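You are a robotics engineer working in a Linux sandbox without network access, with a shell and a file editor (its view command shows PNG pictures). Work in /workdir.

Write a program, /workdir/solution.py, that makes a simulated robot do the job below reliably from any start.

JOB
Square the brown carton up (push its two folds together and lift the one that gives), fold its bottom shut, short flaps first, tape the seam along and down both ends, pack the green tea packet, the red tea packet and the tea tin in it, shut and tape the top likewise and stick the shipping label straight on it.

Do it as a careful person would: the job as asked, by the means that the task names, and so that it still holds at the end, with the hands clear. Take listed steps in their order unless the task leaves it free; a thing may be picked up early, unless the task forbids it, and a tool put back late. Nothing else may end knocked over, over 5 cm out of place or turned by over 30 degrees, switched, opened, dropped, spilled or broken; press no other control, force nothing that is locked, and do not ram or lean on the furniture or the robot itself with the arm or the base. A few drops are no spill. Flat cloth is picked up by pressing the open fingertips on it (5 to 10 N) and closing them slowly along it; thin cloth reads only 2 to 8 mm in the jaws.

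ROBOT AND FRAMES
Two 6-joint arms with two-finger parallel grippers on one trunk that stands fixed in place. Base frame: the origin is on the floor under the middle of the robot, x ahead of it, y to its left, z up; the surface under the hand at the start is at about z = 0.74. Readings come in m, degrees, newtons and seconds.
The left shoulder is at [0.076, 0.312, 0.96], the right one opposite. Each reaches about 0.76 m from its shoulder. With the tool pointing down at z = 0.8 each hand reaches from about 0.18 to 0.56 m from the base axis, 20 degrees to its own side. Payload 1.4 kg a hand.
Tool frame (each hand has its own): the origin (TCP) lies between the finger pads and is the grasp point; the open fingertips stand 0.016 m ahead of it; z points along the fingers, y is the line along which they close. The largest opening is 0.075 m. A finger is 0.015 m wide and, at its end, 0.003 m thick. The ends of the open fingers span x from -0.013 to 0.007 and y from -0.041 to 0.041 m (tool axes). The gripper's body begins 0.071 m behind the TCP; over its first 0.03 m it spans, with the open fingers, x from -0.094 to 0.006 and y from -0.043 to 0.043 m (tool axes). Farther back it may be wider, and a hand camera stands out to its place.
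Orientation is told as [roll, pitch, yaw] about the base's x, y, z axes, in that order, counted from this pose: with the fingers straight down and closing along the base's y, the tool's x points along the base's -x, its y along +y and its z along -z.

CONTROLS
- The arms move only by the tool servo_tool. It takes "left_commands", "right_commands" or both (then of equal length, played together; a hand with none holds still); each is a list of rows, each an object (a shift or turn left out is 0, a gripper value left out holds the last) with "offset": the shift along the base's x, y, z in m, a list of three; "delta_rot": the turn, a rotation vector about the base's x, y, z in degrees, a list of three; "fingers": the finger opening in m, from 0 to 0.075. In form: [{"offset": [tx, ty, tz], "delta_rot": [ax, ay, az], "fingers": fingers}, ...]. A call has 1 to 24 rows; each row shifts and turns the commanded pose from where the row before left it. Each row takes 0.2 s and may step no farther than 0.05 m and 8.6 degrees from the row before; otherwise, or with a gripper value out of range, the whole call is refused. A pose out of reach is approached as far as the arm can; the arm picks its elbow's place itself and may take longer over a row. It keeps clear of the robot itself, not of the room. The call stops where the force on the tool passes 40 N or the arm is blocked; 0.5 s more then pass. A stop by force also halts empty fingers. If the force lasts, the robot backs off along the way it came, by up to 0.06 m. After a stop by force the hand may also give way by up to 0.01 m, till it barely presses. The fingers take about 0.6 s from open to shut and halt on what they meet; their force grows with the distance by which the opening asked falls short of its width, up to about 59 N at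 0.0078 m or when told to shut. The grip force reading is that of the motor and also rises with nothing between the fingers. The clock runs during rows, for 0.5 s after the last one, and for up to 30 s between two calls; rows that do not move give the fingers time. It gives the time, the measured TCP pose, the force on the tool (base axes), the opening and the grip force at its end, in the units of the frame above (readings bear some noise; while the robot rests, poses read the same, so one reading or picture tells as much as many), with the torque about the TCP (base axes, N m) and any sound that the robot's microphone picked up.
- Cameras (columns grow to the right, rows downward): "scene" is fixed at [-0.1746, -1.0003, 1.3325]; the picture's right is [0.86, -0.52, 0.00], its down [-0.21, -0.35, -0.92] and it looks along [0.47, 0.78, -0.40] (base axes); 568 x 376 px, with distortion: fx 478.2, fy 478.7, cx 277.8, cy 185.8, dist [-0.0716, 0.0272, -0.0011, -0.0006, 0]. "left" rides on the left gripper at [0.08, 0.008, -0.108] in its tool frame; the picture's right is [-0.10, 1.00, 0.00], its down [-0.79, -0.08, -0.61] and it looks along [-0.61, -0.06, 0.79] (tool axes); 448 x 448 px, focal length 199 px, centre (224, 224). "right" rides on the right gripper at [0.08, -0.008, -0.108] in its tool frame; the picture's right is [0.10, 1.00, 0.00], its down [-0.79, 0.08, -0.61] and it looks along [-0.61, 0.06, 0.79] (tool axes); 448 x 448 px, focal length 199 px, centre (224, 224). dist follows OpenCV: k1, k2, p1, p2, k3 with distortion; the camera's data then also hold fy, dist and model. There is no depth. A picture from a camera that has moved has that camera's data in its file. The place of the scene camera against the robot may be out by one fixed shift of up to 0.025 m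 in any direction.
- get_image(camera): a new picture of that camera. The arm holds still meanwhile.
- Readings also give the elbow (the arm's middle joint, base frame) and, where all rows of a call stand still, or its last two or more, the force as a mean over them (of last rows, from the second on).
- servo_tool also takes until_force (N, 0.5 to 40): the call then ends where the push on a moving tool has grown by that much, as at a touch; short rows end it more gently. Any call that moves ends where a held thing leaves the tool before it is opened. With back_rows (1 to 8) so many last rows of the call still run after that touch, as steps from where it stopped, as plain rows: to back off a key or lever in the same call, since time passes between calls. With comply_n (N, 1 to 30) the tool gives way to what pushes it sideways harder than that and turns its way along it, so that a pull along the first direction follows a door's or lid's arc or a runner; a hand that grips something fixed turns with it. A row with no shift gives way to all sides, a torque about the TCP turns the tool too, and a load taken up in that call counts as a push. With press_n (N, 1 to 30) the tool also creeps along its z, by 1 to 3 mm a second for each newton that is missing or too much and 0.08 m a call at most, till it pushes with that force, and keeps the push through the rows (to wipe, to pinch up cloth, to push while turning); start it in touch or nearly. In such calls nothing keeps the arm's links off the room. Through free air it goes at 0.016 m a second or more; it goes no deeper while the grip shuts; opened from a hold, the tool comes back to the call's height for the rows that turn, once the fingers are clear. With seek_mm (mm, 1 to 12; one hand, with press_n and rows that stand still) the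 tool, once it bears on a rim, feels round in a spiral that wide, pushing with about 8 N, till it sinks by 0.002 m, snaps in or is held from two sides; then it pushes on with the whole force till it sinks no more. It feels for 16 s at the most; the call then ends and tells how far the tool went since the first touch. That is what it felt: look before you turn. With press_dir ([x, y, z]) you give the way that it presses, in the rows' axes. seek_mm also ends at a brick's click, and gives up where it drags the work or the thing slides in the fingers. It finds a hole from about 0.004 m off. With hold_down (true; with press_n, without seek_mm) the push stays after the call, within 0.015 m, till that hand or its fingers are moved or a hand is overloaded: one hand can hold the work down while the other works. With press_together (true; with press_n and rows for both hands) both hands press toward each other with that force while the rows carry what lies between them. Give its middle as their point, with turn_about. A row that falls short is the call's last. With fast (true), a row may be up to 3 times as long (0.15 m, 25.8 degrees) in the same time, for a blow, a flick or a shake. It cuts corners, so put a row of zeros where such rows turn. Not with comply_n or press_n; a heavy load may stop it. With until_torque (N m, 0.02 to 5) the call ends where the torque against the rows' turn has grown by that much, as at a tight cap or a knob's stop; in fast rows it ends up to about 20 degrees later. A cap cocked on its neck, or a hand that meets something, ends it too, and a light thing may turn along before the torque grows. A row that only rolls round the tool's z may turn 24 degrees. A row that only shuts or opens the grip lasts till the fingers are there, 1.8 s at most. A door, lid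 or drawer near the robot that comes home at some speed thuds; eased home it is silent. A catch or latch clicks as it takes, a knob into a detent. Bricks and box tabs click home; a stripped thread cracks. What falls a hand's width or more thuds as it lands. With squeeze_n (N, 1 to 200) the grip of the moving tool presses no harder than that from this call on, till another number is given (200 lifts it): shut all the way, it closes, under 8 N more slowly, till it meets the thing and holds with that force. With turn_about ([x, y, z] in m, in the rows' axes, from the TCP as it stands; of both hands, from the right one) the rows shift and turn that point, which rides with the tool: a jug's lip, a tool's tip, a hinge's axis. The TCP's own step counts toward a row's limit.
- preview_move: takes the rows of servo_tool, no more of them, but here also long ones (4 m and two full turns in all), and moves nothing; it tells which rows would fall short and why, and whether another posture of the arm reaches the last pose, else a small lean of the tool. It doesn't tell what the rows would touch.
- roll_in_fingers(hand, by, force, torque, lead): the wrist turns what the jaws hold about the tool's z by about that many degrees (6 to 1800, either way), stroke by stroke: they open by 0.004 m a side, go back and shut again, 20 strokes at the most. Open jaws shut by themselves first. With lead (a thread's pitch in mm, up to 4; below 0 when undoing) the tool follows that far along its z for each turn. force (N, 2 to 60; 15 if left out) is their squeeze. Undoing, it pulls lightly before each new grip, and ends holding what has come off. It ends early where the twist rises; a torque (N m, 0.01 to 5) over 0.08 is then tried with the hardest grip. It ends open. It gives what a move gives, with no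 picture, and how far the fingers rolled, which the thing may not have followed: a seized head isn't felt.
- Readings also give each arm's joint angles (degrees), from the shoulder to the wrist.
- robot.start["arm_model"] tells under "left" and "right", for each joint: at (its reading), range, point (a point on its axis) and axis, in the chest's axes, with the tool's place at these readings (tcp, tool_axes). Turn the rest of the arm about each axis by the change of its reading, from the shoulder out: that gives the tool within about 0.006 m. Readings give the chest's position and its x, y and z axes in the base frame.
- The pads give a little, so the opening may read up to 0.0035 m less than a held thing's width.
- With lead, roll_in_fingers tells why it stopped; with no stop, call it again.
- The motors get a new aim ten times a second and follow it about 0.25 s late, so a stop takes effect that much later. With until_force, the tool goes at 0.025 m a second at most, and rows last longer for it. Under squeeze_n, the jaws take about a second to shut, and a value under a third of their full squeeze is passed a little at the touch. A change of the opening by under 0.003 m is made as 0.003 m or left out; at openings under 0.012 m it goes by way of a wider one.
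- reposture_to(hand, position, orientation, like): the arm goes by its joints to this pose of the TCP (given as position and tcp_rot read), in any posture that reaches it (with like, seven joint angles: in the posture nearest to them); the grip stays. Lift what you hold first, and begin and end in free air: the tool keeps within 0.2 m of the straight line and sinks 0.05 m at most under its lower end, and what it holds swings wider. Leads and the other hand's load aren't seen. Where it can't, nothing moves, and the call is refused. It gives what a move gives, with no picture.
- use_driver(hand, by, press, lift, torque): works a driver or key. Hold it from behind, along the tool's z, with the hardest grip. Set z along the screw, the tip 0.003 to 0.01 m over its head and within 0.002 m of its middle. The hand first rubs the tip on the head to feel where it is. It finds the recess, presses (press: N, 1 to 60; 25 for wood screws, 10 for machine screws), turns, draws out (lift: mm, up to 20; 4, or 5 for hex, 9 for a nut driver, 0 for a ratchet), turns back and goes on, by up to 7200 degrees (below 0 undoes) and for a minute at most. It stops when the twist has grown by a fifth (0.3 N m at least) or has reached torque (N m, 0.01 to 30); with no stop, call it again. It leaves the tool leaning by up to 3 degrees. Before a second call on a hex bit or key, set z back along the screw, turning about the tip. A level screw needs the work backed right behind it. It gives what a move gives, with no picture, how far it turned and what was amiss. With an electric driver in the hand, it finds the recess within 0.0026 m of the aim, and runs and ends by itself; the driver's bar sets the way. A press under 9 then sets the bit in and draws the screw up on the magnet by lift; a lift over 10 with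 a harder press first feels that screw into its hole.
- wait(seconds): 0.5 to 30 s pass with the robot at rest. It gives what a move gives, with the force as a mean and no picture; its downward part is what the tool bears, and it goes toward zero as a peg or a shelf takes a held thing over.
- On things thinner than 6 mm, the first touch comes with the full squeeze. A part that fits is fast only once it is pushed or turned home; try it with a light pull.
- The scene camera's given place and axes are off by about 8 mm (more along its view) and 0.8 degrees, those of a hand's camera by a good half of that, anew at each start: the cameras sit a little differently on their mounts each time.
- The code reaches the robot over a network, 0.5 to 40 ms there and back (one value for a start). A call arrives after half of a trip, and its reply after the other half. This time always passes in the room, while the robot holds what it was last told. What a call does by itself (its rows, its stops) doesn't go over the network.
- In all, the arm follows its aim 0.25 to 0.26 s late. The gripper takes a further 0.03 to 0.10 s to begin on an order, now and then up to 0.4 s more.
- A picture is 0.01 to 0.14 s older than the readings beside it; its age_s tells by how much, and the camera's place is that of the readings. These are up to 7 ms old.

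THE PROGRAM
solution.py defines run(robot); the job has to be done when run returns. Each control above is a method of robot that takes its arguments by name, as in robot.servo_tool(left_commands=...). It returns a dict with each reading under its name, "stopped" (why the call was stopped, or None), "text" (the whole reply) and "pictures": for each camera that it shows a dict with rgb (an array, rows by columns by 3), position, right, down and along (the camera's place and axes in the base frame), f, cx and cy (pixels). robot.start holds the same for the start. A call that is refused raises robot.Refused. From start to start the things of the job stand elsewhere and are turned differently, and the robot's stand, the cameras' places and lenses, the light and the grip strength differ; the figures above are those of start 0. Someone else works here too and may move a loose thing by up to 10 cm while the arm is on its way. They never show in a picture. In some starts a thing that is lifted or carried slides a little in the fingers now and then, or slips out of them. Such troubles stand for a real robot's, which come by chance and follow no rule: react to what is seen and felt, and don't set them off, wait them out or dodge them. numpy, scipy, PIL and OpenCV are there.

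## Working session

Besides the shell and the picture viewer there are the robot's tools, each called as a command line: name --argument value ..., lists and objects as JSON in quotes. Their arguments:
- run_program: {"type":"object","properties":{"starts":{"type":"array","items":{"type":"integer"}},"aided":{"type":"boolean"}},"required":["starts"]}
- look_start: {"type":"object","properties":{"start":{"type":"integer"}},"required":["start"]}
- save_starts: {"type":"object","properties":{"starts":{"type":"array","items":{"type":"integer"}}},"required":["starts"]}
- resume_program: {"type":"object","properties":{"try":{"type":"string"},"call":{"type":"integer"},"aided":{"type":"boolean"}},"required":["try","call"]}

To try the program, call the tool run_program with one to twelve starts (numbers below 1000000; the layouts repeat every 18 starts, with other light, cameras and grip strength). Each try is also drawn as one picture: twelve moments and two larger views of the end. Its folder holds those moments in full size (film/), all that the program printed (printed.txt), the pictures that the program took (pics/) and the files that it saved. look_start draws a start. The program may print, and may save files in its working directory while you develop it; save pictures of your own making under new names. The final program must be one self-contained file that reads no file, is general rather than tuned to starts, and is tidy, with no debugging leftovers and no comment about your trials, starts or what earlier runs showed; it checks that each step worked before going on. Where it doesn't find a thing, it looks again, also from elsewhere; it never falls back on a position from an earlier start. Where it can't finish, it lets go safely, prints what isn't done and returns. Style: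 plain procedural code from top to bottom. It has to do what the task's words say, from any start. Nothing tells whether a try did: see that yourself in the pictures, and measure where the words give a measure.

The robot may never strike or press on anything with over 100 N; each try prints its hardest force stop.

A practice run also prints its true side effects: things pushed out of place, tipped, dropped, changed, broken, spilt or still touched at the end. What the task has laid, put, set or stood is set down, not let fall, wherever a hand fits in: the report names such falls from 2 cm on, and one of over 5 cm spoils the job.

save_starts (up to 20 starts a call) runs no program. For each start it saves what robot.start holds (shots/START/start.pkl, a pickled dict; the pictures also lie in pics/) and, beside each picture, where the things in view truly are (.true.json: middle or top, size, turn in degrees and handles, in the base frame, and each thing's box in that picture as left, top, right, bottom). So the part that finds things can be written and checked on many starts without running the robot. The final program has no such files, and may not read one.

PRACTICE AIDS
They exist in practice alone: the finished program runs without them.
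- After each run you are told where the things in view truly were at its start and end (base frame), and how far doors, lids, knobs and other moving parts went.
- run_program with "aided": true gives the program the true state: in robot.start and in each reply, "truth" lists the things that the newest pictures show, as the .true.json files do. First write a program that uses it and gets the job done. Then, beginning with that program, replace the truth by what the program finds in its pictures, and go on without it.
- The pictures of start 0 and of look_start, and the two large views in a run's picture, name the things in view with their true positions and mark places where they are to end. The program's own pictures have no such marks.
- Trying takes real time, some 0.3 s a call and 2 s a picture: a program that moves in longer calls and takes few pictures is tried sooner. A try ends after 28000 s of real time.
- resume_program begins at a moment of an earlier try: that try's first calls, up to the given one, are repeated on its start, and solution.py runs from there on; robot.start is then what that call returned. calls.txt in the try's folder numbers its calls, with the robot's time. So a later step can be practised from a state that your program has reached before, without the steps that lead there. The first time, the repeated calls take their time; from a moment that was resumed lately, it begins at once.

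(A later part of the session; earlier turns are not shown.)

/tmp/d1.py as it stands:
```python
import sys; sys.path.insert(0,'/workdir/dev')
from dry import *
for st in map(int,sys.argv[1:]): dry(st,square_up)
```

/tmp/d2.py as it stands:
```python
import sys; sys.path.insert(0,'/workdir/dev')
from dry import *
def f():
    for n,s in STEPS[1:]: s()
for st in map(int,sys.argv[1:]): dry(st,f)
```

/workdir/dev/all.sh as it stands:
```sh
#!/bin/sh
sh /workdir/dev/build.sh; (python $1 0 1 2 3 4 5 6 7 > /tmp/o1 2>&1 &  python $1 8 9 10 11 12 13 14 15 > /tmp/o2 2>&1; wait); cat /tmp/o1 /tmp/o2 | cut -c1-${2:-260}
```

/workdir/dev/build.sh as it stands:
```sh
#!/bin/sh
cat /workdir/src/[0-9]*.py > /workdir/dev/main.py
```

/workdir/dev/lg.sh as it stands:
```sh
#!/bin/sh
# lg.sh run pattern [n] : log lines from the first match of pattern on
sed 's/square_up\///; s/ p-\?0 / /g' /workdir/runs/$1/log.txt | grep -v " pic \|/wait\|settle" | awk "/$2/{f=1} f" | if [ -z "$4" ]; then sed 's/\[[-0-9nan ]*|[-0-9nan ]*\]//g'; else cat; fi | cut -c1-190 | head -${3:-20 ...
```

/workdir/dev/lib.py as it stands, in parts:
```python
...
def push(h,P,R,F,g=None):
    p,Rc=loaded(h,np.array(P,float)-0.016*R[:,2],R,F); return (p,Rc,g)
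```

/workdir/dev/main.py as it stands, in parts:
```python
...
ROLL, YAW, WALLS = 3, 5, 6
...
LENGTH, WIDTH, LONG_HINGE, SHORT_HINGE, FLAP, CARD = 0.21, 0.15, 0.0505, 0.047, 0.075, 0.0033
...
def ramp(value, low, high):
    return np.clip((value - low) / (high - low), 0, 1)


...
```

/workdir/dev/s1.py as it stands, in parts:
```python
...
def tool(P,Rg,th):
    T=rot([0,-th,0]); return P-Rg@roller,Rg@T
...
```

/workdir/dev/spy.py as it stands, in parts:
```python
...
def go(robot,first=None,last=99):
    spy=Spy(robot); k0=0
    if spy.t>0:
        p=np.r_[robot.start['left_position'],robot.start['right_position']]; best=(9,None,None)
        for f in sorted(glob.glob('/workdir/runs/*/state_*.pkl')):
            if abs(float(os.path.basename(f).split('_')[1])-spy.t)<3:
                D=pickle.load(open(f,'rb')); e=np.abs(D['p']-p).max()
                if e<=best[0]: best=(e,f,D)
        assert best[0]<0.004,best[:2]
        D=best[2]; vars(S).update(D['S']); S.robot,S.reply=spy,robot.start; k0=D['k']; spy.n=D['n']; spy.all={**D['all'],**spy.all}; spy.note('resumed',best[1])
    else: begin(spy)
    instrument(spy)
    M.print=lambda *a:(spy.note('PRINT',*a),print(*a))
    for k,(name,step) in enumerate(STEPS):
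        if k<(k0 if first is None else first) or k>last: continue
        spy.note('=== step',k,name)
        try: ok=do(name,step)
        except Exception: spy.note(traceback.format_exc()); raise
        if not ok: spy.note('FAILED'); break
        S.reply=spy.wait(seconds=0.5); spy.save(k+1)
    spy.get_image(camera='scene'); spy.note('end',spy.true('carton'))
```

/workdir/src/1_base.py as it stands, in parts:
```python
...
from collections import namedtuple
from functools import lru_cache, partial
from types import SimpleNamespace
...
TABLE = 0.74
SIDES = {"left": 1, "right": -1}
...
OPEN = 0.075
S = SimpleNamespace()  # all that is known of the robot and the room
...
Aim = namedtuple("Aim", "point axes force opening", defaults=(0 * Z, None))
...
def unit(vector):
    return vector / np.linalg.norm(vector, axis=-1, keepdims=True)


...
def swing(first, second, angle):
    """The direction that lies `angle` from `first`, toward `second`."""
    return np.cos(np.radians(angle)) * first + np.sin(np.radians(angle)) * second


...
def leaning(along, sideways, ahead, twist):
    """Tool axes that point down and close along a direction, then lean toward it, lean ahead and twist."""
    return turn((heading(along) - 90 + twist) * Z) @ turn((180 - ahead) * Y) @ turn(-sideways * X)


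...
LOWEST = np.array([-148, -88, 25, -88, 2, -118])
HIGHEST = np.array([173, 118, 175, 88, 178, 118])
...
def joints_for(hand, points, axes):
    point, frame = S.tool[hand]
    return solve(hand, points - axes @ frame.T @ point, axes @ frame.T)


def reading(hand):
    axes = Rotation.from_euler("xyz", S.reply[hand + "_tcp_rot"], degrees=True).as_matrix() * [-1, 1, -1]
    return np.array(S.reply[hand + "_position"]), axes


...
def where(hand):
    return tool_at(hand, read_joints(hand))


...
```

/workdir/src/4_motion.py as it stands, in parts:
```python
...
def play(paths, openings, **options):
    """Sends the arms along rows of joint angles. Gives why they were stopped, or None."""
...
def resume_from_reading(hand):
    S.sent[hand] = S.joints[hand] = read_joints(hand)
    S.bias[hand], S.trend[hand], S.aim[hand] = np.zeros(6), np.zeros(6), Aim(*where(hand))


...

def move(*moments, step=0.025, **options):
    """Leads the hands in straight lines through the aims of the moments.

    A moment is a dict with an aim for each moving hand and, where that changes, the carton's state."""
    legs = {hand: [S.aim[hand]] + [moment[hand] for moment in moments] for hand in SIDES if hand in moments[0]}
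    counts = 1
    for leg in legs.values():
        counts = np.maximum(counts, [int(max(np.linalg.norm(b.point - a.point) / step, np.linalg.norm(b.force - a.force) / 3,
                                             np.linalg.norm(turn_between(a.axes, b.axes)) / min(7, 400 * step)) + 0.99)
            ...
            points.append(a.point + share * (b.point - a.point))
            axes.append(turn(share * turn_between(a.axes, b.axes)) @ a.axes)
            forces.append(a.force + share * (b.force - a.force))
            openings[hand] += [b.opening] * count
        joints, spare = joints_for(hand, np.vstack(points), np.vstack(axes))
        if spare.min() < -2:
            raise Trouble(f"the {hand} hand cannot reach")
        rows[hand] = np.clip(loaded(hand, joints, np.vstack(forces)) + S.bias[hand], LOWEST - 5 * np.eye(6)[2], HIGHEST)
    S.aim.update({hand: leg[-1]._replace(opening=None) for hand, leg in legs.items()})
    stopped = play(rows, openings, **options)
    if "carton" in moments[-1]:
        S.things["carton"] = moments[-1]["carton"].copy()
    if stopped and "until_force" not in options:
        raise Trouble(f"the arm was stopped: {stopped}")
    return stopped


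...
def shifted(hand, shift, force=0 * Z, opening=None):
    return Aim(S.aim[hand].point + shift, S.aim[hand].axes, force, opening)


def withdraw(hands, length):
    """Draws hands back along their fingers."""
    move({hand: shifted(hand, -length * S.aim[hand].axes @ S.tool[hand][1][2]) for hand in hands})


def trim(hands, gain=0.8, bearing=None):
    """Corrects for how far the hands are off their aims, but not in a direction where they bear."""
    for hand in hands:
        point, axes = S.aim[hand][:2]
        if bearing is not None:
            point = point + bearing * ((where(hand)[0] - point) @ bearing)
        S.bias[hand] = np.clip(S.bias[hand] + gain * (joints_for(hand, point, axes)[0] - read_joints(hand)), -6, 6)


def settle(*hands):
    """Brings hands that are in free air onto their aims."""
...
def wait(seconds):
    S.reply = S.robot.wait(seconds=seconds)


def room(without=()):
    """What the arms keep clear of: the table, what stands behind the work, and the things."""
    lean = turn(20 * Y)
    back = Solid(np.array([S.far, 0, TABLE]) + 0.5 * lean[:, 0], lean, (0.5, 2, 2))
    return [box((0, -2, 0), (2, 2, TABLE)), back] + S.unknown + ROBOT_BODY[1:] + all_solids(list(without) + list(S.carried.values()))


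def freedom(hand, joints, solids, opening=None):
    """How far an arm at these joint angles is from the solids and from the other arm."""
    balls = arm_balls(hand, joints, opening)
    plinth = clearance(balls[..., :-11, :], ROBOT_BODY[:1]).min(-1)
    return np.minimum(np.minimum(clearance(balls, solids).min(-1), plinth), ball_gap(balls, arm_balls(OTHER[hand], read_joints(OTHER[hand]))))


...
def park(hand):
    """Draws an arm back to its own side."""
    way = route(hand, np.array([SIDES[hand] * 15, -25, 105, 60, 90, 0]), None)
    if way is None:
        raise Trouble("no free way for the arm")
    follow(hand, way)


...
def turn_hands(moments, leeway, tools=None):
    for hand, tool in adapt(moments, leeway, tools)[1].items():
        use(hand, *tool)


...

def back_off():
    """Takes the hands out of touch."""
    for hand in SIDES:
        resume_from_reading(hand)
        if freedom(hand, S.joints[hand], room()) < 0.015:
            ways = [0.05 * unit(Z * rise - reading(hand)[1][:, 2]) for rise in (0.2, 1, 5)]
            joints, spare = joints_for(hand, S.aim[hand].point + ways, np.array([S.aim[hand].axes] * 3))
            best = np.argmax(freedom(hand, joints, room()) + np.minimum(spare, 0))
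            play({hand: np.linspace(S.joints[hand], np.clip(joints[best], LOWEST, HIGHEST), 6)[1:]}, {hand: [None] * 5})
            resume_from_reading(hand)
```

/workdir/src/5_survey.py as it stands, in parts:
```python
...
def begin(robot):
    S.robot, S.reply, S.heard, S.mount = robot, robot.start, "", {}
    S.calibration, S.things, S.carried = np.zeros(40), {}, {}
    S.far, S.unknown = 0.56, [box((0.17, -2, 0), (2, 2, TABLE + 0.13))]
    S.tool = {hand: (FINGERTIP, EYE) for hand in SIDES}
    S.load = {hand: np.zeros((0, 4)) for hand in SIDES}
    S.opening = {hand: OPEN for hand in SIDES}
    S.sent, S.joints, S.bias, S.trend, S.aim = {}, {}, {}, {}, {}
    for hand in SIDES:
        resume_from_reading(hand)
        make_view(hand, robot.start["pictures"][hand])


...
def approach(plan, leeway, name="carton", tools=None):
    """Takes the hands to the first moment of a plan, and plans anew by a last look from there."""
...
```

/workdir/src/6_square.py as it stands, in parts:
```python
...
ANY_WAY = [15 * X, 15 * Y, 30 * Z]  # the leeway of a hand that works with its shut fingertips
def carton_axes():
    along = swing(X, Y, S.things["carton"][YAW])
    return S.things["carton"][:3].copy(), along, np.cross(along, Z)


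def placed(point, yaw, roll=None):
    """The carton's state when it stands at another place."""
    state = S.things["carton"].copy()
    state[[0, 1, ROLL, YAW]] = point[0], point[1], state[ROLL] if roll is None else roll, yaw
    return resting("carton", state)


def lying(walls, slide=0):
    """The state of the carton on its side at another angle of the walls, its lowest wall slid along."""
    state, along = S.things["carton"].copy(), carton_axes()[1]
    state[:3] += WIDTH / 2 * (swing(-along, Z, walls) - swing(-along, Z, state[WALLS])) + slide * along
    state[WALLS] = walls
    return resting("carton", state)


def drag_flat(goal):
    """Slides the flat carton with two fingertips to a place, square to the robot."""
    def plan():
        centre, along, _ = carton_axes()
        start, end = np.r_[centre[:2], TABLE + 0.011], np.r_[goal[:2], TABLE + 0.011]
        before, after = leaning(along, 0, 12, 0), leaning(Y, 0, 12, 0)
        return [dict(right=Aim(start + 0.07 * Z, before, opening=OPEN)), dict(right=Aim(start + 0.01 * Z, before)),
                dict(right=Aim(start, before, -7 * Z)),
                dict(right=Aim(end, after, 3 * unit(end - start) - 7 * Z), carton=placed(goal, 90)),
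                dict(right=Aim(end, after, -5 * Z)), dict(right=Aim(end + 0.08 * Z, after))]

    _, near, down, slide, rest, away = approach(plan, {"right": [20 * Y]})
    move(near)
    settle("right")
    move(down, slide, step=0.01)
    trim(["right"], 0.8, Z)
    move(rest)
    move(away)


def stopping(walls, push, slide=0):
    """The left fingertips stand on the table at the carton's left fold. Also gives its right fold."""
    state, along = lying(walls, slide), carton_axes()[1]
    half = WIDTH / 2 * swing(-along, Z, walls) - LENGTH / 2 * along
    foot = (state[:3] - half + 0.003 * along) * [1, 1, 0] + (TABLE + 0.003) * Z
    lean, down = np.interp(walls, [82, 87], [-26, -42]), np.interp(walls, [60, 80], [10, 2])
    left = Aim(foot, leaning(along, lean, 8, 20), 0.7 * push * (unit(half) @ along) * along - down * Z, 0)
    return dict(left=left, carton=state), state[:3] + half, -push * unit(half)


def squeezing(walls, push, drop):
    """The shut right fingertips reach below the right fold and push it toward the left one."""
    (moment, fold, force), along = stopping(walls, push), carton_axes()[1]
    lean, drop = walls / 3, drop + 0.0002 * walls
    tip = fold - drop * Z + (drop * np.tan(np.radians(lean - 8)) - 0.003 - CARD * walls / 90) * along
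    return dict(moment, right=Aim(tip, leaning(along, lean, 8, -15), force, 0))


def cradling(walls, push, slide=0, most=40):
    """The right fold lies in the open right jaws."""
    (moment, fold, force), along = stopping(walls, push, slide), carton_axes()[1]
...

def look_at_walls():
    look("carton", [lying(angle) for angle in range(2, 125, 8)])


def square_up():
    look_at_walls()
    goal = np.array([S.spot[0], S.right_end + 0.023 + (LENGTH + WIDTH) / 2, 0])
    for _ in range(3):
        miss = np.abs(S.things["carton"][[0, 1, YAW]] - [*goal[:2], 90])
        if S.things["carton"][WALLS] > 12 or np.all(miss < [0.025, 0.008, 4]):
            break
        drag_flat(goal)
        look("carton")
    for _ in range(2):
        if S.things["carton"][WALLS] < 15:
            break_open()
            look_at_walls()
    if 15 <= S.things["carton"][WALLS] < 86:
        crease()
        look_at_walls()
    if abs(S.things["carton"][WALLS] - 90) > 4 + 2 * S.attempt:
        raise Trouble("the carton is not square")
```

```bash
cd /workdir; python - <<'EOF'
s=open('/workdir/src/6_square.py').read()
a=s.index('def drag_flat'); b=s.index('def look_at_walls')
new='''def drag_flat(goal):
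    """Slides the flat carton under the fingertips of both hands to a place, square to the robot."""
    def pressing(state, rise, force):
        along = swing(X, Y, state[YAW])
        return {hand: Aim(np.r_[state[:2], TABLE + 0.012 + rise] + side * 0.08 * along, leaning(along, -side * 20, 12, side * 15), force, 0)
                for hand, side in SIDES.items()} | dict(carton=state)

    def plan():
        start, end = S.things["carton"].copy(), placed(goal, 90)
        return [pressing(start, 0.07, 0 * Z), pressing(start, 0.01, 0 * Z), pressing(start, 0, -5 * Z),
                pressing(end, 0, 2 * unit(end - start)[:3] * [1, 1, 0] - 5 * Z), pressing(end, 0, -4 * Z), pressing(end, 0.06, 0 * Z)]

    _, near, down, slide, rest, away = approach(plan, dict.fromkeys(SIDES, ANY_WAY))
    move(near)
    settle(*SIDES)
    move(down, slide, step=0.01)
    trim(SIDES, 0.8, Z)
    move(rest)
    move(away)


def stopping(walls, push, slide=0):
    """The left fingertips stop the carton at its left fold. Also gives its right fold and the push there."""
    state, along = lying(walls, slide), carton_axes()[1]
    half = WIDTH / 2 * swing(-along, Z, walls) - LENGTH / 2 * along
    lean, down, rise = (np.interp(walls, angles, values) for angles, values in (([82, 87], [-26, -42]), ([60, 80], [6, 0]), ([75, 82], [0.003, 0.009])))
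    foot = (state[:3] - half + (0.003 + CARD * ramp(walls, 60, 82)) * along) * [1, 1, 0] + (TABLE + rise) * Z
    left = Aim(foot, leaning(along, lean, 8, 20), 0.7 * push * (unit(half) @ along) * along - down * Z, 0)
    return dict(left=left, carton=state), state[:3] + half, -push * unit(half)


def squeezing(walls, push, drop):
    """The shut right fingertips reach below the right fold and push it toward the left one."""
    (moment, fold, force), along = stopping(walls, push), carton_axes()[1]
    lean, drop = walls / 3, drop + 0.0001 * walls
    tip = fold - drop * Z + (drop * np.tan(np.radians(lean - 8)) - 0.003 - CARD * walls / 90) * along
    return dict(moment, right=Aim(tip, leaning(along, lean, 8, -15), force, 0))


def cradling(walls, push, slide=0, clear=0.013, most=40):
    """The right fold lies in the open right jaws, whose upper finger is clear of the upper wall by so much."""
    (moment, fold, force), along = stopping(walls, push, slide), carton_axes()[1]
    lean = np.interp(walls, [95, 135], [most, 15])
    drop, axes = 0.06 * np.sin(np.radians(lean)) - CARD - clear, leaning(along, lean, 10, -8)
    tip = fold - drop * Z + (drop * np.tan(np.radians(min(lean, 90 - walls))) - CARD) * along
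    return dict(moment, right=Aim(tip + 0.03 * axes[:, 1], axes, force, 0.06))


def beside_folds(moment):
    """The moments in which the hands come down beside the two folds."""
    left, right, along = moment["left"], moment["right"], carton_axes()[1]
    return [dict(left=Aim(left.point + 0.005 * along + rise * Z, left.axes, down * Z, 0),
                 right=right._replace(point=right.point - 0.012 * along - rise * right.axes[:, 2]))
            for rise, down in ((0.07, 0), (0.014, 0), (0, -6))]


def come_down(plan, leeway):
    """Sets the hands beside the folds. The carton will slide up to the left one, so it is noted there."""
    _, near, down, *_ = approach(plan, leeway)
    move(near)
    settle(*SIDES)
    move(down, step=0.005)
    trim(["right"])
    along = carton_axes()[1]
    S.things["carton"][:3] += along * (0.005 + (where("left")[0] - down["left"].point) @ along)
    return plan()[3:]


def break_open():
    """Pushes the two folds together and lifts the right one, so that the carton stays a little open."""
    walls = S.things["carton"][WALLS] if S.things["carton"][WALLS] > 5 else 2
    drop = min(WIDTH * np.sin(np.radians(walls)) + 0.001, 0.015)
    stages = [(2 + push / 7, push) for push in (4, 10, 16, 21, 26, 27)] if walls == 2 else [(walls, 4), (walls, 10)]
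    stages += [stage for stage in ((10, 23), (15, 15), (22, 9), (30, 6), (45, 4), (60, 3), (72, 3), (82, 3)) if stage[0] > walls]
    for moment in come_down(lambda: beside_folds(squeezing(walls, 0, drop)) + [squeezing(*stage, drop) for stage in stages],
                            {"left": [6 * X, 12 * Y, 15 * Z], "right": [20 * Y, 30 * Z]}):
        move(moment, step=0.01, stoppable=True)
        reached, along = moment["carton"][WALLS], carton_axes()[1]
        if abs((where("right")[0] - moment["right"].point) @ along) > 0.035:
            break
        trim(["right"], 0.7, along if reached < 25 else swing(-along, Z, reached))
    move(*[dict(right=squeezing(angle, 0, 0.02)["right"], carton=lying(angle)) for angle in (70, 55, 40, 25, 15) if angle < reached],
         dict(right=squeezing(min(reached, 15), -3, drop)["right"], carton=lying(min(reached, 15))), step=0.015)
    move(dict(left=shifted("left", 0.008 * Y + 0.004 * Z), right=shifted("right", -0.025 * Y)))
    withdraw(SIDES, 0.07)


def crease():
    """Raises the walls beyond square and holds them there, so that they spring back to square."""
    def raise_walls(*moments):
        for moment in moments:
            move(moment, step=0.012)
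            trim(["right"], 0.7, swing(-along, Z, moment["carton"][WALLS]))

    def bearing_down(angle, press, most=40):
        moment = cradling(angle, 0, clear=0, most=most)
        return dict(right=moment["right"]._replace(force=along - press * Z), carton=moment["carton"])

    walls = S.things["carton"][WALLS]
    angles = [walls] + [angle for angle in (30, 45, 60, 72, 82) if angle > walls]
    leeway = {"left": ANY_WAY, "right": [20 * Y]}
    moments = come_down(lambda: beside_folds(cradling(walls, 0)) + [cradling(angle, 3) for angle in angles], leeway)
    along = carton_axes()[1]
    raise_walls(*moments)
    slide = min(S.left_end - 0.11 - S.aim["left"].point[1], 0)
    moments = [cradling(87, 2, slide), cradling(94, 3, slide, 0.005), cradling(100, 3, slide, 0)]
    turn_hands(moments, leeway)
    raise_walls(*moments)
    move(bearing_down(101, 18))
    move(dict(left=shifted("left", 0.01 * along + 0.003 * Z)))
    withdraw(["left"], 0.05)
    park("left")
    raise_walls(*[bearing_down(*stage) for stage in ((112, 15), (124, 12), (135, 12), (135, 12))])
    wait(25)
    wait(25)
    S.bias["right"] *= 0.5
    move(*[bearing_down(angle, 3, 15) for angle in (125, 115, 105, 92)], step=0.008)
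    move(dict(right=shifted("right", 0.025 * Z - 0.015 * along), carton=lying(90)))
    park("right")
    wait(8)


'''
s=s[:a]+new+s[b:]; open('/workdir/src/6_square.py','w').write(s)
b=open('src/1_base.py').read().replace('from functools import lru_cache, partial','from functools import lru_cache'); open('src/1_base.py','w').write(b)
m=open('/workdir/src/4_motion.py').read()
m=m.replace("def move(*moments, step=0.025, **options):","def move(*moments, step=0.025, stoppable=False, **options):")
m=m.replace('''    if stopped and "until_force" not in options:''','''    if stopped and not stoppable:''')
m=m.replace('''    S.aim.update({hand: leg[-1]._replace(opening=None) for hand, leg in legs.items()})
''','''    S.aim.update({hand: leg[-1]._replace(opening=None) for hand, leg in legs.items()})
    S.push.update({hand: leg[-1].force for hand, leg in legs.items()})
''')
old=m[m.index('def back_off'):]
m=m.replace(old,'''def back_off():
    """Takes the hands out of touch: first against the way they pushed, then up."""
    for step in ("sideways", "up"):
        paths = {}
        for hand in SIDES:
            resume_from_reading(hand)
            if step == "sideways":
                ways = [-0.015 * unit(S.push[hand] * [1, 1, 0] + 1e-6 * Z)]
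            else:
                ways = [0.05 * unit(Z * rise - reading(hand)[1][:, 2]) for rise in (0.2, 1, 5)]
            if freedom(hand, S.joints[hand], room()) < 0.03 and (step == "up" or S.push[hand][:2].any()):
                joints, spare = joints_for(hand, S.aim[hand].point + ways, np.array([S.aim[hand].axes] * len(ways)))
                best = np.argmax(freedom(hand, joints, room()) + np.minimum(spare, 0))
                paths[hand] = np.linspace(S.joints[hand], np.clip(joints[best], LOWEST, HIGHEST), 6)[1:]
        if paths:
            play(paths, {hand: [None] * 5 for hand in paths})
    for hand in SIDES:
        resume_from_reading(hand)
        S.push[hand] = 0 * Z
''')
open('/workdir/src/4_motion.py','w').write(m)
m=open('/workdir/src/5_survey.py').read()
m=m.replace('''    S.opening = {hand: OPEN for hand in SIDES}
''','''    S.opening, S.push = dict.fromkeys(SIDES, OPEN), dict.fromkeys(SIDES, 0 * Z)
''')
open('/workdir/src/5_survey.py','w').write(m)
m=open('/workdir/dev/spy.py').read()
m=m.replace("D=best[2]; vars(S).update(D['S']);","D=best[2]; begin(spy); vars(S).update(D['S']);")
open('/workdir/dev/spy.py','w').write(m)
EOF
sh dev/all.sh /tmp/d1.py 330 | awk 'NF>8'
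```

```text
4 spot [ 480. -332.] 6s sim 44s drag_flat:c16{2l:red te3(b11),arm-red te3} TROUBLE the right hand cannot reach @square_up:1265/break_open:1212/withdraw:742/move:716
```

```bash
cd /workdir; python - <<'EOF'
m=open('/workdir/src/4_motion.py').read()
old=m[m.index('def withdraw'):m.index('def trim(')]
m=m.replace(old,'''def withdraw(hands, length):
    """Draws hands back along their fingers, and toward the robot where they would not reach."""
    moment = {}
    for hand in hands:
        point, axes = S.aim[hand][:2]
        ends = point - length * axes @ S.tool[hand][1][2] + np.linspace(0, 0.6, 7)[:, None] * length * unit((FEET[hand] - point) * [1, 1, 0])
        moment[hand] = Aim(ends[np.argmax(np.minimum(joints_for(hand, ends, np.array([axes] * 7))[1], 3))], axes)
    move(moment)


''')
open('/workdir/src/4_motion.py','w').write(m)
s=open('/workdir/src/6_square.py').read()
s=s.replace("goal = np.array([S.spot[0], S.right_end","goal = np.array([min(S.spot[0], max(0.42, S.near + 0.045)), S.right_end")
open('/workdir/src/6_square.py','w').write(s)
EOF
sh dev/all.sh /tmp/d2.py 330 | awk 'NF>8'
```

```text
4 spot [ 480. -332.] 17s sim 231s drag_flat:c13{} fold_short_flaps:c14{6l:carton4(b6)}
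6 spot [ 420. -281.] 8s sim 225s fold_short_flaps:c4{}
9 spot [ 425. -264.] 11s sim 224s fold_short_flaps:c3{}
```

run_program --starts '[4,5,9]' --aided true

```text
start 4: the program ran to its end; ended at 258 s after 187 calls; force stops 2, the hardest at 56 N; side effects: order carton right is still touched; picture: runs/051_start4/film.png
truly, at the start (base frame, m): tea packet middle [0.468, 0.041, 0.768], turned -87.0 degrees; brown carton inside top [0.496, -0.276, 0.818], turned -103.0 degrees; tea packet middle [0.476, -0.121, 0.768], turned -87.0 degrees; tea tin middle [0.472, -0.04, 0.768], turned -87.0 degrees; shipping label middle [0.642, -0.032, 0.823], turned -87.0 degrees; brown carton left bottom flap middle [0.463, -0.238, 0.748], turned to 0.0 degrees (shut 90.0, open 0.0); brown carton front bottom flap middle [0.453, -0.266, 0.742], turned to 0.0 degrees (shut 90.0, open 0.0); brown carton back bottom flap middle [0.42, -0.413, 0.751], turned to 0.0 degrees (shut 90.0, open 0.0); brown carton left wall middle [0.546, -0.257, 0.748], turned to 2.0 degrees (shut 90.0, open 0.0); brown carton right bottom flap middle [0.417, -0.443, 0.744], turned to -0.0 degrees (shut 90.0, open 0.0); brown carton back wall middle [0.506, -0.432, 0.751], turned to 178.0 degrees (shut 90.0, open 0.0); brown carton right wall middle [0.5, -0.462, 0.744], turned to 2.0 degrees (shut 90.0, open 0.0); brown carton left top flap middle [0.629, -0.275, 0.748], turned to 0.0 degrees (shut 90.0, open 0.0); tea towel middle [0.579, 0.196, 0.768], its own corners [[0.587, 0.295, 0.749], [0.687, 0.252, 0.745], [0.643, 0.196, 0.775], [0.463, 0.204, 0.745]], 17% lying open; brown carton front top flap middle [0.626, -0.305, 0.742], turned to 0.0 degrees (shut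 90.0, open 0.0); parts board middle [0.572, -0.035, 0.744], turned -87.0 degrees
truly, at the end (base frame, m): brown carton middle [0.464, -0.317, 0.774], turned -100.0 degrees; tea packet middle [0.468, 0.041, 0.768], turned -87.0 degrees; brown carton inside top [0.424, -0.286, 0.847], turned -100.0 degrees; tea packet middle [0.482, -0.097, 0.768], turned -98.0 degrees; tea tin middle [0.472, -0.04, 0.768], turned -87.0 degrees; shipping label middle [0.642, -0.032, 0.823], turned -87.0 degrees; brown carton left wall middle [0.474, -0.26, 0.805], turned to 35.1 degrees (shut 90.0, open 0.0); brown carton right wall middle [0.44, -0.46, 0.868], turned to 35.1 degrees (shut 90.0, open 0.0); brown carton left bottom flap middle [0.39, -0.247, 0.804], turned to 1.4 degrees (shut 90.0, open 0.0); brown carton back wall middle [0.449, -0.404, 0.898], turned to 144.9 degrees (shut 90.0, open 0.0); brown carton right bottom flap middle [0.356, -0.446, 0.867], turned to -0.1 degrees (shut 90.0, open 0.0); brown carton back bottom flap middle [0.362, -0.389, 0.898], turned to 0.0 degrees (shut 90.0, open 0.0); brown carton left top flap middle [0.557, -0.274, 0.805], turned to -0.0 degrees (shut 90.0, open 0.0); brown carton right top flap middle [0.524, -0.474, 0.867], turned to -0.2 degrees (shut 90.0, open 0.0); brown carton back top flap middle [0.537, -0.419, 0.898], turned to 0.0 degrees (shut 90.0, open 0.0); brown carton front bottom flap middle [0.376, -0.302, 0.774], turned to 0.1 degrees (shut 90.0, open 0.0)
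truly, parts that move: brown carton left bottom flap turns from 90 (shut) to 0 (open) degrees: 0 at the start, 0 to 1.4 on the way, 1.4 at the end; brown carton front bottom flap turns from 90 (shut) to 0 (open) degrees: 0 at the start, 0 to 0.1 on the way, 0.1 at the end; brown carton back bottom flap turns from 90 (shut) to 0 (open) degrees: 0 at the start, 0 to 0 on the way, 0 at the end; brown carton left wall turns from 90 (shut) to 0 (open) degrees: 2 at the start, 2 to 70.6 on the way, 35.1 at the end; brown carton right bottom flap turns from 90 (shut) to 0 (open) degrees: -0 at the start, -0.1 to -0 on the way, -0.1 at the end; brown carton back wall turns from 90 (shut) to 0 (open) degrees: 178 at the start, 109.4 to 178 on the way, 144.9 at the end; brown carton right wall turns from 90 (shut) to 0 (open) degrees: 2 at the start, 2 to 70.6 on the way, 35.1 at the end; brown carton left top flap turns from 90 (shut) to 0 (open) degrees: 0 at the start, 0 to 0 on the way, -0 at the end
Could not square the carton up: the arm was stopped: stopped in row 4 (left hand): the force on the tool passed its limit at 56 N (the readings are from after the stop); the commanded pose is now the measured one.
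Could not square the carton up: the carton was not found.
Could not square the carton up: the arm was stopped: stopped in row 2 (left hand): the force on the tool passed its limit at 40 N (the readings are from after the stop); the commanded pose is now the measured one.

start 5: the program ran to its end; ended at 228 s after 153 calls; force stops 2, the hardest at 60 N; side effects: order carton right is still touched; picture: runs/051_start5/film.png
truly, at the start (base frame, m): tea packet middle [0.38, 0.232, 0.768], turned -90.0 degrees; brown carton inside top [0.45, -0.124, 0.818], turned -83.0 degrees; tea packet middle [0.38, 0.07, 0.768], turned -90.0 degrees; tea tin middle [0.38, 0.151, 0.768], turned -90.0 degrees; shipping label middle [0.55, 0.151, 0.823], turned -90.0 degrees; brown carton left bottom flap middle [0.407, -0.099, 0.748], turned to 0.0 degrees (shut 90.0, open 0.0); brown carton front bottom flap middle [0.407, -0.129, 0.742], turned to 0.0 degrees (shut 90.0, open 0.0); parts board middle [0.48, 0.151, 0.744], turned -90.0 degrees; brown carton left wall middle [0.491, -0.089, 0.748], turned to 2.0 degrees (shut 90.0, open 0.0); brown carton back bottom flap middle [0.424, -0.278, 0.751], turned to 0.0 degrees (shut 90.0, open 0.0); brown carton right bottom flap middle [0.431, -0.307, 0.744], turned to -0.0 degrees (shut 90.0, open 0.0); label feeder middle [0.576, 0.151, 0.785], turned -90.0 degrees; brown carton back wall middle [0.512, -0.267, 0.751], turned to 178.0 degrees (shut 90.0, open 0.0); brown carton left top flap middle [0.576, -0.079, 0.748], turned to 0.0 degrees (shut 90.0, open 0.0); brown carton right wall middle [0.516, -0.298, 0.744], turned to 2.0 degrees (shut 90.0, open 0.0); tea towel middle [0.479, 0.396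, 0.768], its own corners [[0.487, 0.495, 0.749], [0.587, 0.452, 0.745], [0.543, 0.396, 0.775], [0.363, 0.404, 0.745]], 17% lying open
truly, at the end (base frame, m): brown carton middle [0.418, -0.064, 0.772], turned -86.0 degrees; tea packet middle [0.383, 0.239, 0.768], turned -91.0 degrees; brown carton inside top [0.372, -0.045, 0.846], turned -86.0 degrees; tea packet middle [0.375, 0.099, 0.768], turned -81.0 degrees; tea tin middle [0.381, 0.158, 0.768], turned -91.0 degrees; shipping label middle [0.551, 0.155, 0.823], turned -91.0 degrees; brown carton left wall middle [0.414, -0.007, 0.804], turned to 35.6 degrees (shut 90.0, open 0.0); brown carton right wall middle [0.428, -0.211, 0.864], turned to 35.6 degrees (shut 90.0, open 0.0); brown carton left bottom flap middle [0.33, -0.013, 0.804], turned to 0.0 degrees (shut 90.0, open 0.0); brown carton back wall middle [0.424, -0.154, 0.895], turned to 144.4 degrees (shut 90.0, open 0.0); brown carton right bottom flap middle [0.343, -0.216, 0.864], turned to -0.1 degrees (shut 90.0, open 0.0); brown carton right top flap middle [0.513, -0.205, 0.864], turned to -0.1 degrees (shut 90.0, open 0.0); brown carton left top flap middle [0.499, -0.002, 0.804], turned to 1.1 degrees (shut 90.0, open 0.0); brown carton back bottom flap middle [0.336, -0.159, 0.895], turned to 0.0 degrees (shut 90.0, open 0.0); brown carton back top flap middle [0.513, -0.148, 0.895], turned to 0.0 degrees (shut 90.0, open 0.0); brown carton front bottom flap middle [0.33, -0.07, 0.773], turned to 0.4 degrees (shut 90.0, open 0.0)
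truly, parts that move: brown carton left bottom flap turns from 90 (shut) to 0 (open) degrees: 0 at the start, 0 to 0 on the way, 0 at the end; brown carton front bottom flap turns from 90 (shut) to 0 (open) degrees: 0 at the start, 0 to 0.4 on the way, 0.4 at the end; brown carton left wall turns from 90 (shut) to 0 (open) degrees: 2 at the start, 2 to 72.6 on the way, 35.6 at the end; brown carton back bottom flap turns from 90 (shut) to 0 (open) degrees: 0 at the start, 0 to 0 on the way, 0 at the end; brown carton right bottom flap turns from 90 (shut) to 0 (open) degrees: -0 at the start, -0.1 to -0 on the way, -0.1 at the end; brown carton back wall turns from 90 (shut) to 0 (open) degrees: 178 at the start, 107.4 to 178 on the way, 144.4 at the end; brown carton left top flap turns from 90 (shut) to 0 (open) degrees: 0 at the start, 0 to 1.7 on the way, 1.1 at the end; brown carton right wall turns from 90 (shut) to 0 (open) degrees: 2 at the start, 2 to 72.6 on the way, 35.6 at the end
Could not square the carton up: the arm was stopped: stopped in row 5 (left hand): the force on the tool passed its limit at 60 N (the readings are from after the stop); the commanded pose is now the measured one.
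Could not square the carton up: the carton was not found.
Could not square the carton up: the arm was stopped: stopped in row 4 (left hand): the force on the tool passed its limit at 57 N (the readings are from after the stop); the commanded pose is now the measured one.

start 9: the program ran to its end; ended at 225 s after 155 calls; force stops 2, the hardest at 51 N; side effects: order carton right is still touched; picture: runs/051_start9/film.png
truly, at the start (base frame, m): tea packet middle [0.606, -0.044, 0.768], turned 82.0 degrees; brown carton inside top [0.449, -0.223, 0.818], turned -85.0 degrees; tea packet middle [0.628, 0.116, 0.768], turned 82.0 degrees; tea tin middle [0.617, 0.036, 0.768], turned 82.0 degrees; shipping label middle [0.449, 0.06, 0.823], turned 82.0 degrees; brown carton left bottom flap middle [0.406, -0.197, 0.748], turned to 0.0 degrees (shut 90.0, open 0.0); brown carton front bottom flap middle [0.405, -0.227, 0.742], turned to 0.0 degrees (shut 90.0, open 0.0); brown carton left wall middle [0.491, -0.19, 0.748], turned to 2.0 degrees (shut 90.0, open 0.0); brown carton back bottom flap middle [0.418, -0.377, 0.751], turned to 0.0 degrees (shut 90.0, open 0.0); brown carton right bottom flap middle [0.425, -0.406, 0.744], turned to -0.0 degrees (shut 90.0, open 0.0); brown carton back wall middle [0.507, -0.369, 0.751], turned to 178.0 degrees (shut 90.0, open 0.0); tea towel middle [0.529, 0.296, 0.768], its own corners [[0.537, 0.395, 0.749], [0.637, 0.352, 0.745], [0.593, 0.296, 0.775], [0.413, 0.304, 0.745]], 17% lying open; brown carton left top flap middle [0.576, -0.182, 0.748], turned to 0.0 degrees (shut 90.0, open 0.0); brown carton right wall middle [0.509, -0.399, 0.744], turned to 2.0 degrees (shut 90.0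, open 0.0); brown carton front top flap middle [0.582, -0.212, 0.742], turned to 0.0 degrees (shut 90.0, open 0.0); label feeder middle [0.423, 0.063, 0.785], turned 82.0 degrees
truly, at the end (base frame, m): brown carton middle [0.412, -0.15, 0.771], turned -90.0 degrees; tea packet middle [0.609, -0.029, 0.768], turned 83.0 degrees; brown carton inside top [0.368, -0.128, 0.845], turned -90.0 degrees; tea packet middle [0.628, 0.132, 0.768], turned 83.0 degrees; tea tin middle [0.619, 0.051, 0.768], turned 83.0 degrees; shipping label middle [0.45, 0.073, 0.823], turned 84.0 degrees; brown carton left wall middle [0.412, -0.093, 0.804], turned to 36.1 degrees (shut 90.0, open 0.0); brown carton left bottom flap middle [0.328, -0.093, 0.804], turned to 0.0 degrees (shut 90.0, open 0.0); brown carton right wall middle [0.412, -0.298, 0.86], turned to 36.1 degrees (shut 90.0, open 0.0); brown carton back wall middle [0.412, -0.241, 0.893], turned to 143.9 degrees (shut 90.0, open 0.0); label feeder middle [0.425, 0.076, 0.785], turned 84.0 degrees; brown carton left top flap middle [0.497, -0.094, 0.803], turned to 1.5 degrees (shut 90.0, open 0.0); brown carton right top flap middle [0.497, -0.298, 0.86], turned to -0.1 degrees (shut 90.0, open 0.0); brown carton right bottom flap middle [0.327, -0.297, 0.86], turned to -0.1 degrees (shut 90.0, open 0.0); brown carton back top flap middle [0.501, -0.241, 0.893], turned to 0.0 degrees (shut 90.0, open 0.0); brown carton back bottom flap middle [0.323, -0.24, 0.893], turned to 0.0 degrees (shut 90.0, open 0.0)
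truly, parts that move: brown carton left bottom flap turns from 90 (shut) to 0 (open) degrees: 0 at the start, 0 to 0 on the way, 0 at the end; brown carton front bottom flap turns from 90 (shut) to 0 (open) degrees: 0 at the start, 0 to 0.1 on the way, 0.1 at the end; brown carton left wall turns from 90 (shut) to 0 (open) degrees: 2 at the start, 2 to 72.2 on the way, 36.1 at the end; brown carton back bottom flap turns from 90 (shut) to 0 (open) degrees: 0 at the start, 0 to 0 on the way, 0 at the end; brown carton right bottom flap turns from 90 (shut) to 0 (open) degrees: -0 at the start, -0.1 to -0 on the way, -0.1 at the end; brown carton back wall turns from 90 (shut) to 0 (open) degrees: 178 at the start, 107.8 to 178 on the way, 143.9 at the end; brown carton left top flap turns from 90 (shut) to 0 (open) degrees: 0 at the start, 0 to 3.6 on the way, 1.5 at the end; brown carton right wall turns from 90 (shut) to 0 (open) degrees: 2 at the start, 2 to 72.2 on the way, 36.1 at the end
Could not square the carton up: the arm was stopped: stopped in row 4 (left hand): the force on the tool passed its limit at 51 N (the readings are from after the stop); the commanded pose is now the measured one.
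Could not square the carton up: the carton was not found.
Could not square the carton up: the arm was stopped: stopped in row 4 (left hand): the force on the tool passed its limit at 49 N (the readings are from after the stop); the commanded pose is now the measured one.
```

```bash
cd /workdir; sh dev/lg.sh 051_start9 "break_open.come_down" 34 | grep -v "##   look\|follow" | cut -c1-150 | sed 's/break_open\///; s/crease\///'; ls runs/051_start9/film
```

```text
[73 131s] quare_up/come_down/move l e=[-2  2  0]/1 F=[-1  0  2] g0 r e=[-2 -1  0]/1 F=[-1  0  2] g0 (414 -280 746) r90 y91.8 w2.0 
[77 135s] quare_up/come_down/move l e=[-4  7 -2]/2 F=[-6  6 15] g0 r e=[-2  0  2]/0 F=[-1  2  2] g0 (414 -280 746) r90 y91.8 w2.0 
[78 136s] move l e=[-3  0 -1]/1 F=[ 1  1 10] g0 r e=[ 3 -2  0]/1 F=[ 4 -5  4] g0 (414 -273 746) r90 y92.1 w2.0 
[79 137s] move l e=[-5 -3  0]/1 F=[ 0  4 10] g0 r e=[ 2  4 -2]/1 F=[  4 -11  -1] g0 (414 -269 746) r90 y92.0 w2.0 
[80 138s] move l e=[-5 -4  1]/1 F=[-4  9  7] g0 r e=[ 3  6 -2]/1 F=[  2 -16  -1] g0 (414 -268 747) r90 y91.9 w2.0 
[81 139s] move l e=[-6 -4  2]/2 F=[-2 11  5] g0 r e=[ 1  9 -1]/1 F=[  4 -21  -1] g0 (413 -268 749) r90 p1 y91.7 w2.0 
[82 140s] move l e=[-7 -5  2]/2 F=[-4 16  4] g0 r e=[ 5 11  0]/1 F=[  2 -25   0] g0 (415 -267 750) r90 p1 y92.5 w2.0 
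[83 141s] move l e=[-7 -5  2]/2 F=[-2 15  5] g0 r e=[ 3 13 -1]/1 F=[  4 -27   0] g0 (414 -266 750) r90 y92.2 w4.7 
[84 142s] move l e=[-7 -4  2]/2 F=[-2 14  5] g0 r e=[ 1 11  1]/1 F=[  2 -21   0] g0 (413 -265 756) r90 y92.1 w9.6 
[85 143s] move l e=[-7 -1  0]/2 F=[1 6 7] g0 r e=[-11   7   0]/3 F=[  2 -12  -2] g0 (407 -264 762) r90 y90.2 w13.9 
[86 144s] move l e=[-6  0  0]/2 F=[ 1  2 11] g0 r e=[-7  2  0]/2 F=[ 1 -8 -2] g0 (409 -264 770) r90 p3 y90.7 w12.9 
[87 145s] move l e=[-5  1 -1]/2 F=[-5  6  9] g0 r e=[ 4 -4  0]/2 F=[ 1 -7 -2] g0 (414 -262 779) r90 p7 y92.5 w11.3 
[88 146s] move l e=[-4  3 -1]/2 F=[ 0  1 11] g0 r e=[  5 -20   0]/5 F=[  1 -10  -1] g0 (414 -258 794) r90 p11 y92.5 w11.3 
[89 148s] move l e=[-4  3 -1]/2 F=[ 1  0 11] g0 r e=[-6  9 12]/4 F=[ 1 -2 -1] g0 (409 -228 811) r90 y90.9 w63.2 
[90 149s] move l e=[-3  1  0]/2 F=[ 0 -1  8] g0 r e=[-2  0  8]/1 F=[ 4 -5  1] g0 (410 -217 816) r90 p-1 y91.4 w72.2 
[91 150s] move l e=[-3 -2 -4]/1 F=[ 5 -5 -4] g0 r e=[ 0 -1  7]/1 F=[ 3 -3 -2] g0 (412 -207 832) r91 p7 y91.7 w72.2 
[92 154s] move r e=[  1 -11   6]/2 F=[ 0  0 -2] g0 (415 -262 775) r90 y92.2 w24.2 
[93 154s] move l e=[ 0 -2 -2]/0 F=[ 2 -5  0] g0 r e=[ 1 -3  9]/0 F=[-4  1  0] g0 (415 -262 774) r90 y92.2 w24.2 
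[94 156s] withdraw/move l e=[ 3 -1 -1]/1 F=[ 2 -2 -1] g0 r e=[ 0 -2  8]/0 F=[ 1  0 -2] g0 (415 -262 774) r90 y92.1 w24.2 
[105 166s] come_down/move l e=[-1  1  2]/1 F=[ 0 -1  2] g0 r e=[-2  2 -1]/1 F=[ 4 -3 -1] g60 (415 -262 774) r90 y92.1 w24.2 
[109 170s] come_down/move l e=[-2  7 -1]/1 F=[-1  2 14] g0 r e=[0 0 2]/0 F=[-2  1  1] g60 (415 -262 774) r90 y92.1 w24.2 
[110 171s] raise_walls/move l e=[-1  0 -1]/1 F=[-1 -1 11] g0 r e=[-3  4  2]/1 F=[ 2 -3 -2] g60 (415 -250 775) r90 y92.5 w25.0 
[111 172s] raise_walls/move l e=[-1  0 -1]/1 F=[-2 -1 12] g0 r e=[-1  4 -1]/1 F=[ 4 -3 -2] g60 (415 -247 781) r90 y92.9 w28.7 
[112 173s] raise_walls/move l e=[-1  0 -1]/1 F=[-1 -1 10] g0 r e=[ 1  1 -4]/1 F=[ 3 -4 -2] g60 (416 -236 795) r90 y93.5 w41.9 
[113 174s] raise_walls/move l e=[-1  0 -1]/1 F=[-1 -1 11] g0 r e=[-1  2 -3]/0 F=[ 4 -4 -1] g60 (416 -226 813) r90 p5 y93.1 w47.9 
[114 176s] raise_walls/move l e=[-1 -2  0]/1 F=[-2 -1  4] g0 r e=[ 9 -7 -4]/3 F=[  2 -11   5] g61 (421 -220 822) r91 p8 y95.5 w50.1 
[115 177s] raise_walls/move l e=[ 0  1 -4]/2 F=[ 4 -5 -4] g0 r e=[  8 -13  -3]/4 F=[  1 -20  10] g63 (421 -209 826) r91 p9 y95.5 w52.7 
[116 179s] ##   STOP stopped in row 5 (right hand): the held thing left the tool; the commanded pose is now the measured one
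[116 179s] raise_walls/move l e=[ -5 120  -5]/24 F=[ 4 -2  3] g0 r e=[-6 82 -5]/2 F=[ 4 -2  0] g60 (414 -221 826) r90 p11 y91.8 w42.8 
[117 180s] ##   STOP stopped in row 4 (left hand): the force on the tool passed its limit at 51 N (the readings are from after the 
00_0s.png
01_16s.png
02_42s.png
03_66s.png
04_77s.png
05_106s.png
06_122s.png
07_137s.png
08_157s.png
09_183s.png
10_206s.png
11_225s.png
```

```bash
cd /workdir; python - <<'EOF'
s=open('/workdir/src/6_square.py').read()
a=s.index('def stopping'); b=s.index('def beside_folds')
new='''def stopping(walls, push, slide=0, lift=0):
    """The left fingertips stop the carton at its left fold. Also gives its right fold and the push there."""
    state, along = lying(walls, slide), carton_axes()[1]
    half = WIDTH / 2 * swing(-along, Z, walls) - LENGTH / 2 * along
    foot = (state[:3] - half + 0.003 * along) * [1, 1, 0] + (TABLE + 0.002 + lift) * Z
    force = push * unit(half) if lift else 0.7 * push * (unit(half) @ along) * along - 5 * Z
    left = Aim(foot, leaning(along, np.interp(walls, [82, 87], [-26, -42]), 8, 20), force, 0)
    return dict(left=left, carton=state), state[:3] + half + lift / 2 * Z, -push * unit(half)


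def push_at(walls):
    return np.interp(walls, [10, 15, 22, 30, 45, 60, 82], [24, 19, 15, 13, 11, 9, 7])


def squeezing(walls, push, drop):
    """The shut right fingertips reach below the right fold and push it toward the left one."""
    (moment, fold, force), along = stopping(walls, push), carton_axes()[1]
    lean, drop = walls / 3, drop + 0.0001 * walls
    tip = fold - drop * Z + (drop * np.tan(np.radians(lean - 8)) - 0.003 - CARD * walls / 90) * along
    return dict(moment, right=Aim(tip, leaning(along, lean, 8, -15), force, 0))


def cradling(walls, push, slide=0, lift=0, clear=0.015, most=40):
    """The right fold lies in the open right jaws, whose upper finger is clear of the upper wall by so much."""
    (moment, fold, force), along = stopping(walls, push, slide, lift), carton_axes()[1]
    lean = np.interp(walls, [95, 135], [most, 15])
    drop, axes = 0.06 * np.sin(np.radians(lean)) - CARD - clear, leaning(along, lean, 10, -8)
    tip = fold - drop * Z + (drop * np.tan(np.radians(min(lean, 90 - walls))) - CARD) * along
    return dict(moment, right=Aim(tip + 0.03 * axes[:, 1], axes, force, 0.06))


'''
s=s[:a]+new+s[b:]
s=s.replace("[stage for stage in ((10, 23), (15, 15), (22, 9), (30, 6), (45, 4), (60, 3), (72, 3), (82, 3)) if stage[0] > walls]","[(angle, push_at(angle)) for angle in (10, 15, 22, 30, 45, 60, 72, 82) if angle > walls]")
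s=s.replace("[cradling(angle, 3) for angle in angles]","[cradling(walls, 3)] + [cradling(angle, push_at(angle)) for angle in angles]")
s=s.replace('''    slide = min(S.left_end - 0.11 - S.aim["left"].point[1], 0)
    moments = [cradling(87, 2, slide), cradling(94, 3, slide, 0.005), cradling(100, 3, slide, 0)]
''','''    for _ in range(2):
        raise_walls(cradling(82, 7, lift=0.008))
        trim(["left"], 0.8, along)
    slide = min(S.left_end - 0.11 - S.aim["left"].point[1], 0)
    moments = [cradling(87, 7, slide, 0.008), cradling(94, 6, slide, 0.003, 0.006), cradling(100, 6, slide, 0.002, 0)]
''')
s=s.replace("angles = [walls] + [angle for angle in (30, 45, 60, 72, 82) if angle > walls]","angles = [angle for angle in (22, 30, 45, 60, 72, 82) if angle > walls]")
open('/workdir/src/6_square.py','w').write(s)
EOF
sh dev/build.sh; python /tmp/d1.py 4 5; ls runs/051_start9 runs/051_start5| grep state
```

```text
4 spot [ 480. -332.] 6s sim 144s drag_flat:c13{}
5 spot [ 420. -160.] 6s sim 140s come_down:c3{} come_down:c4{}
state_96.5_44_1.pkl
state_95.4_44_1.pkl
```

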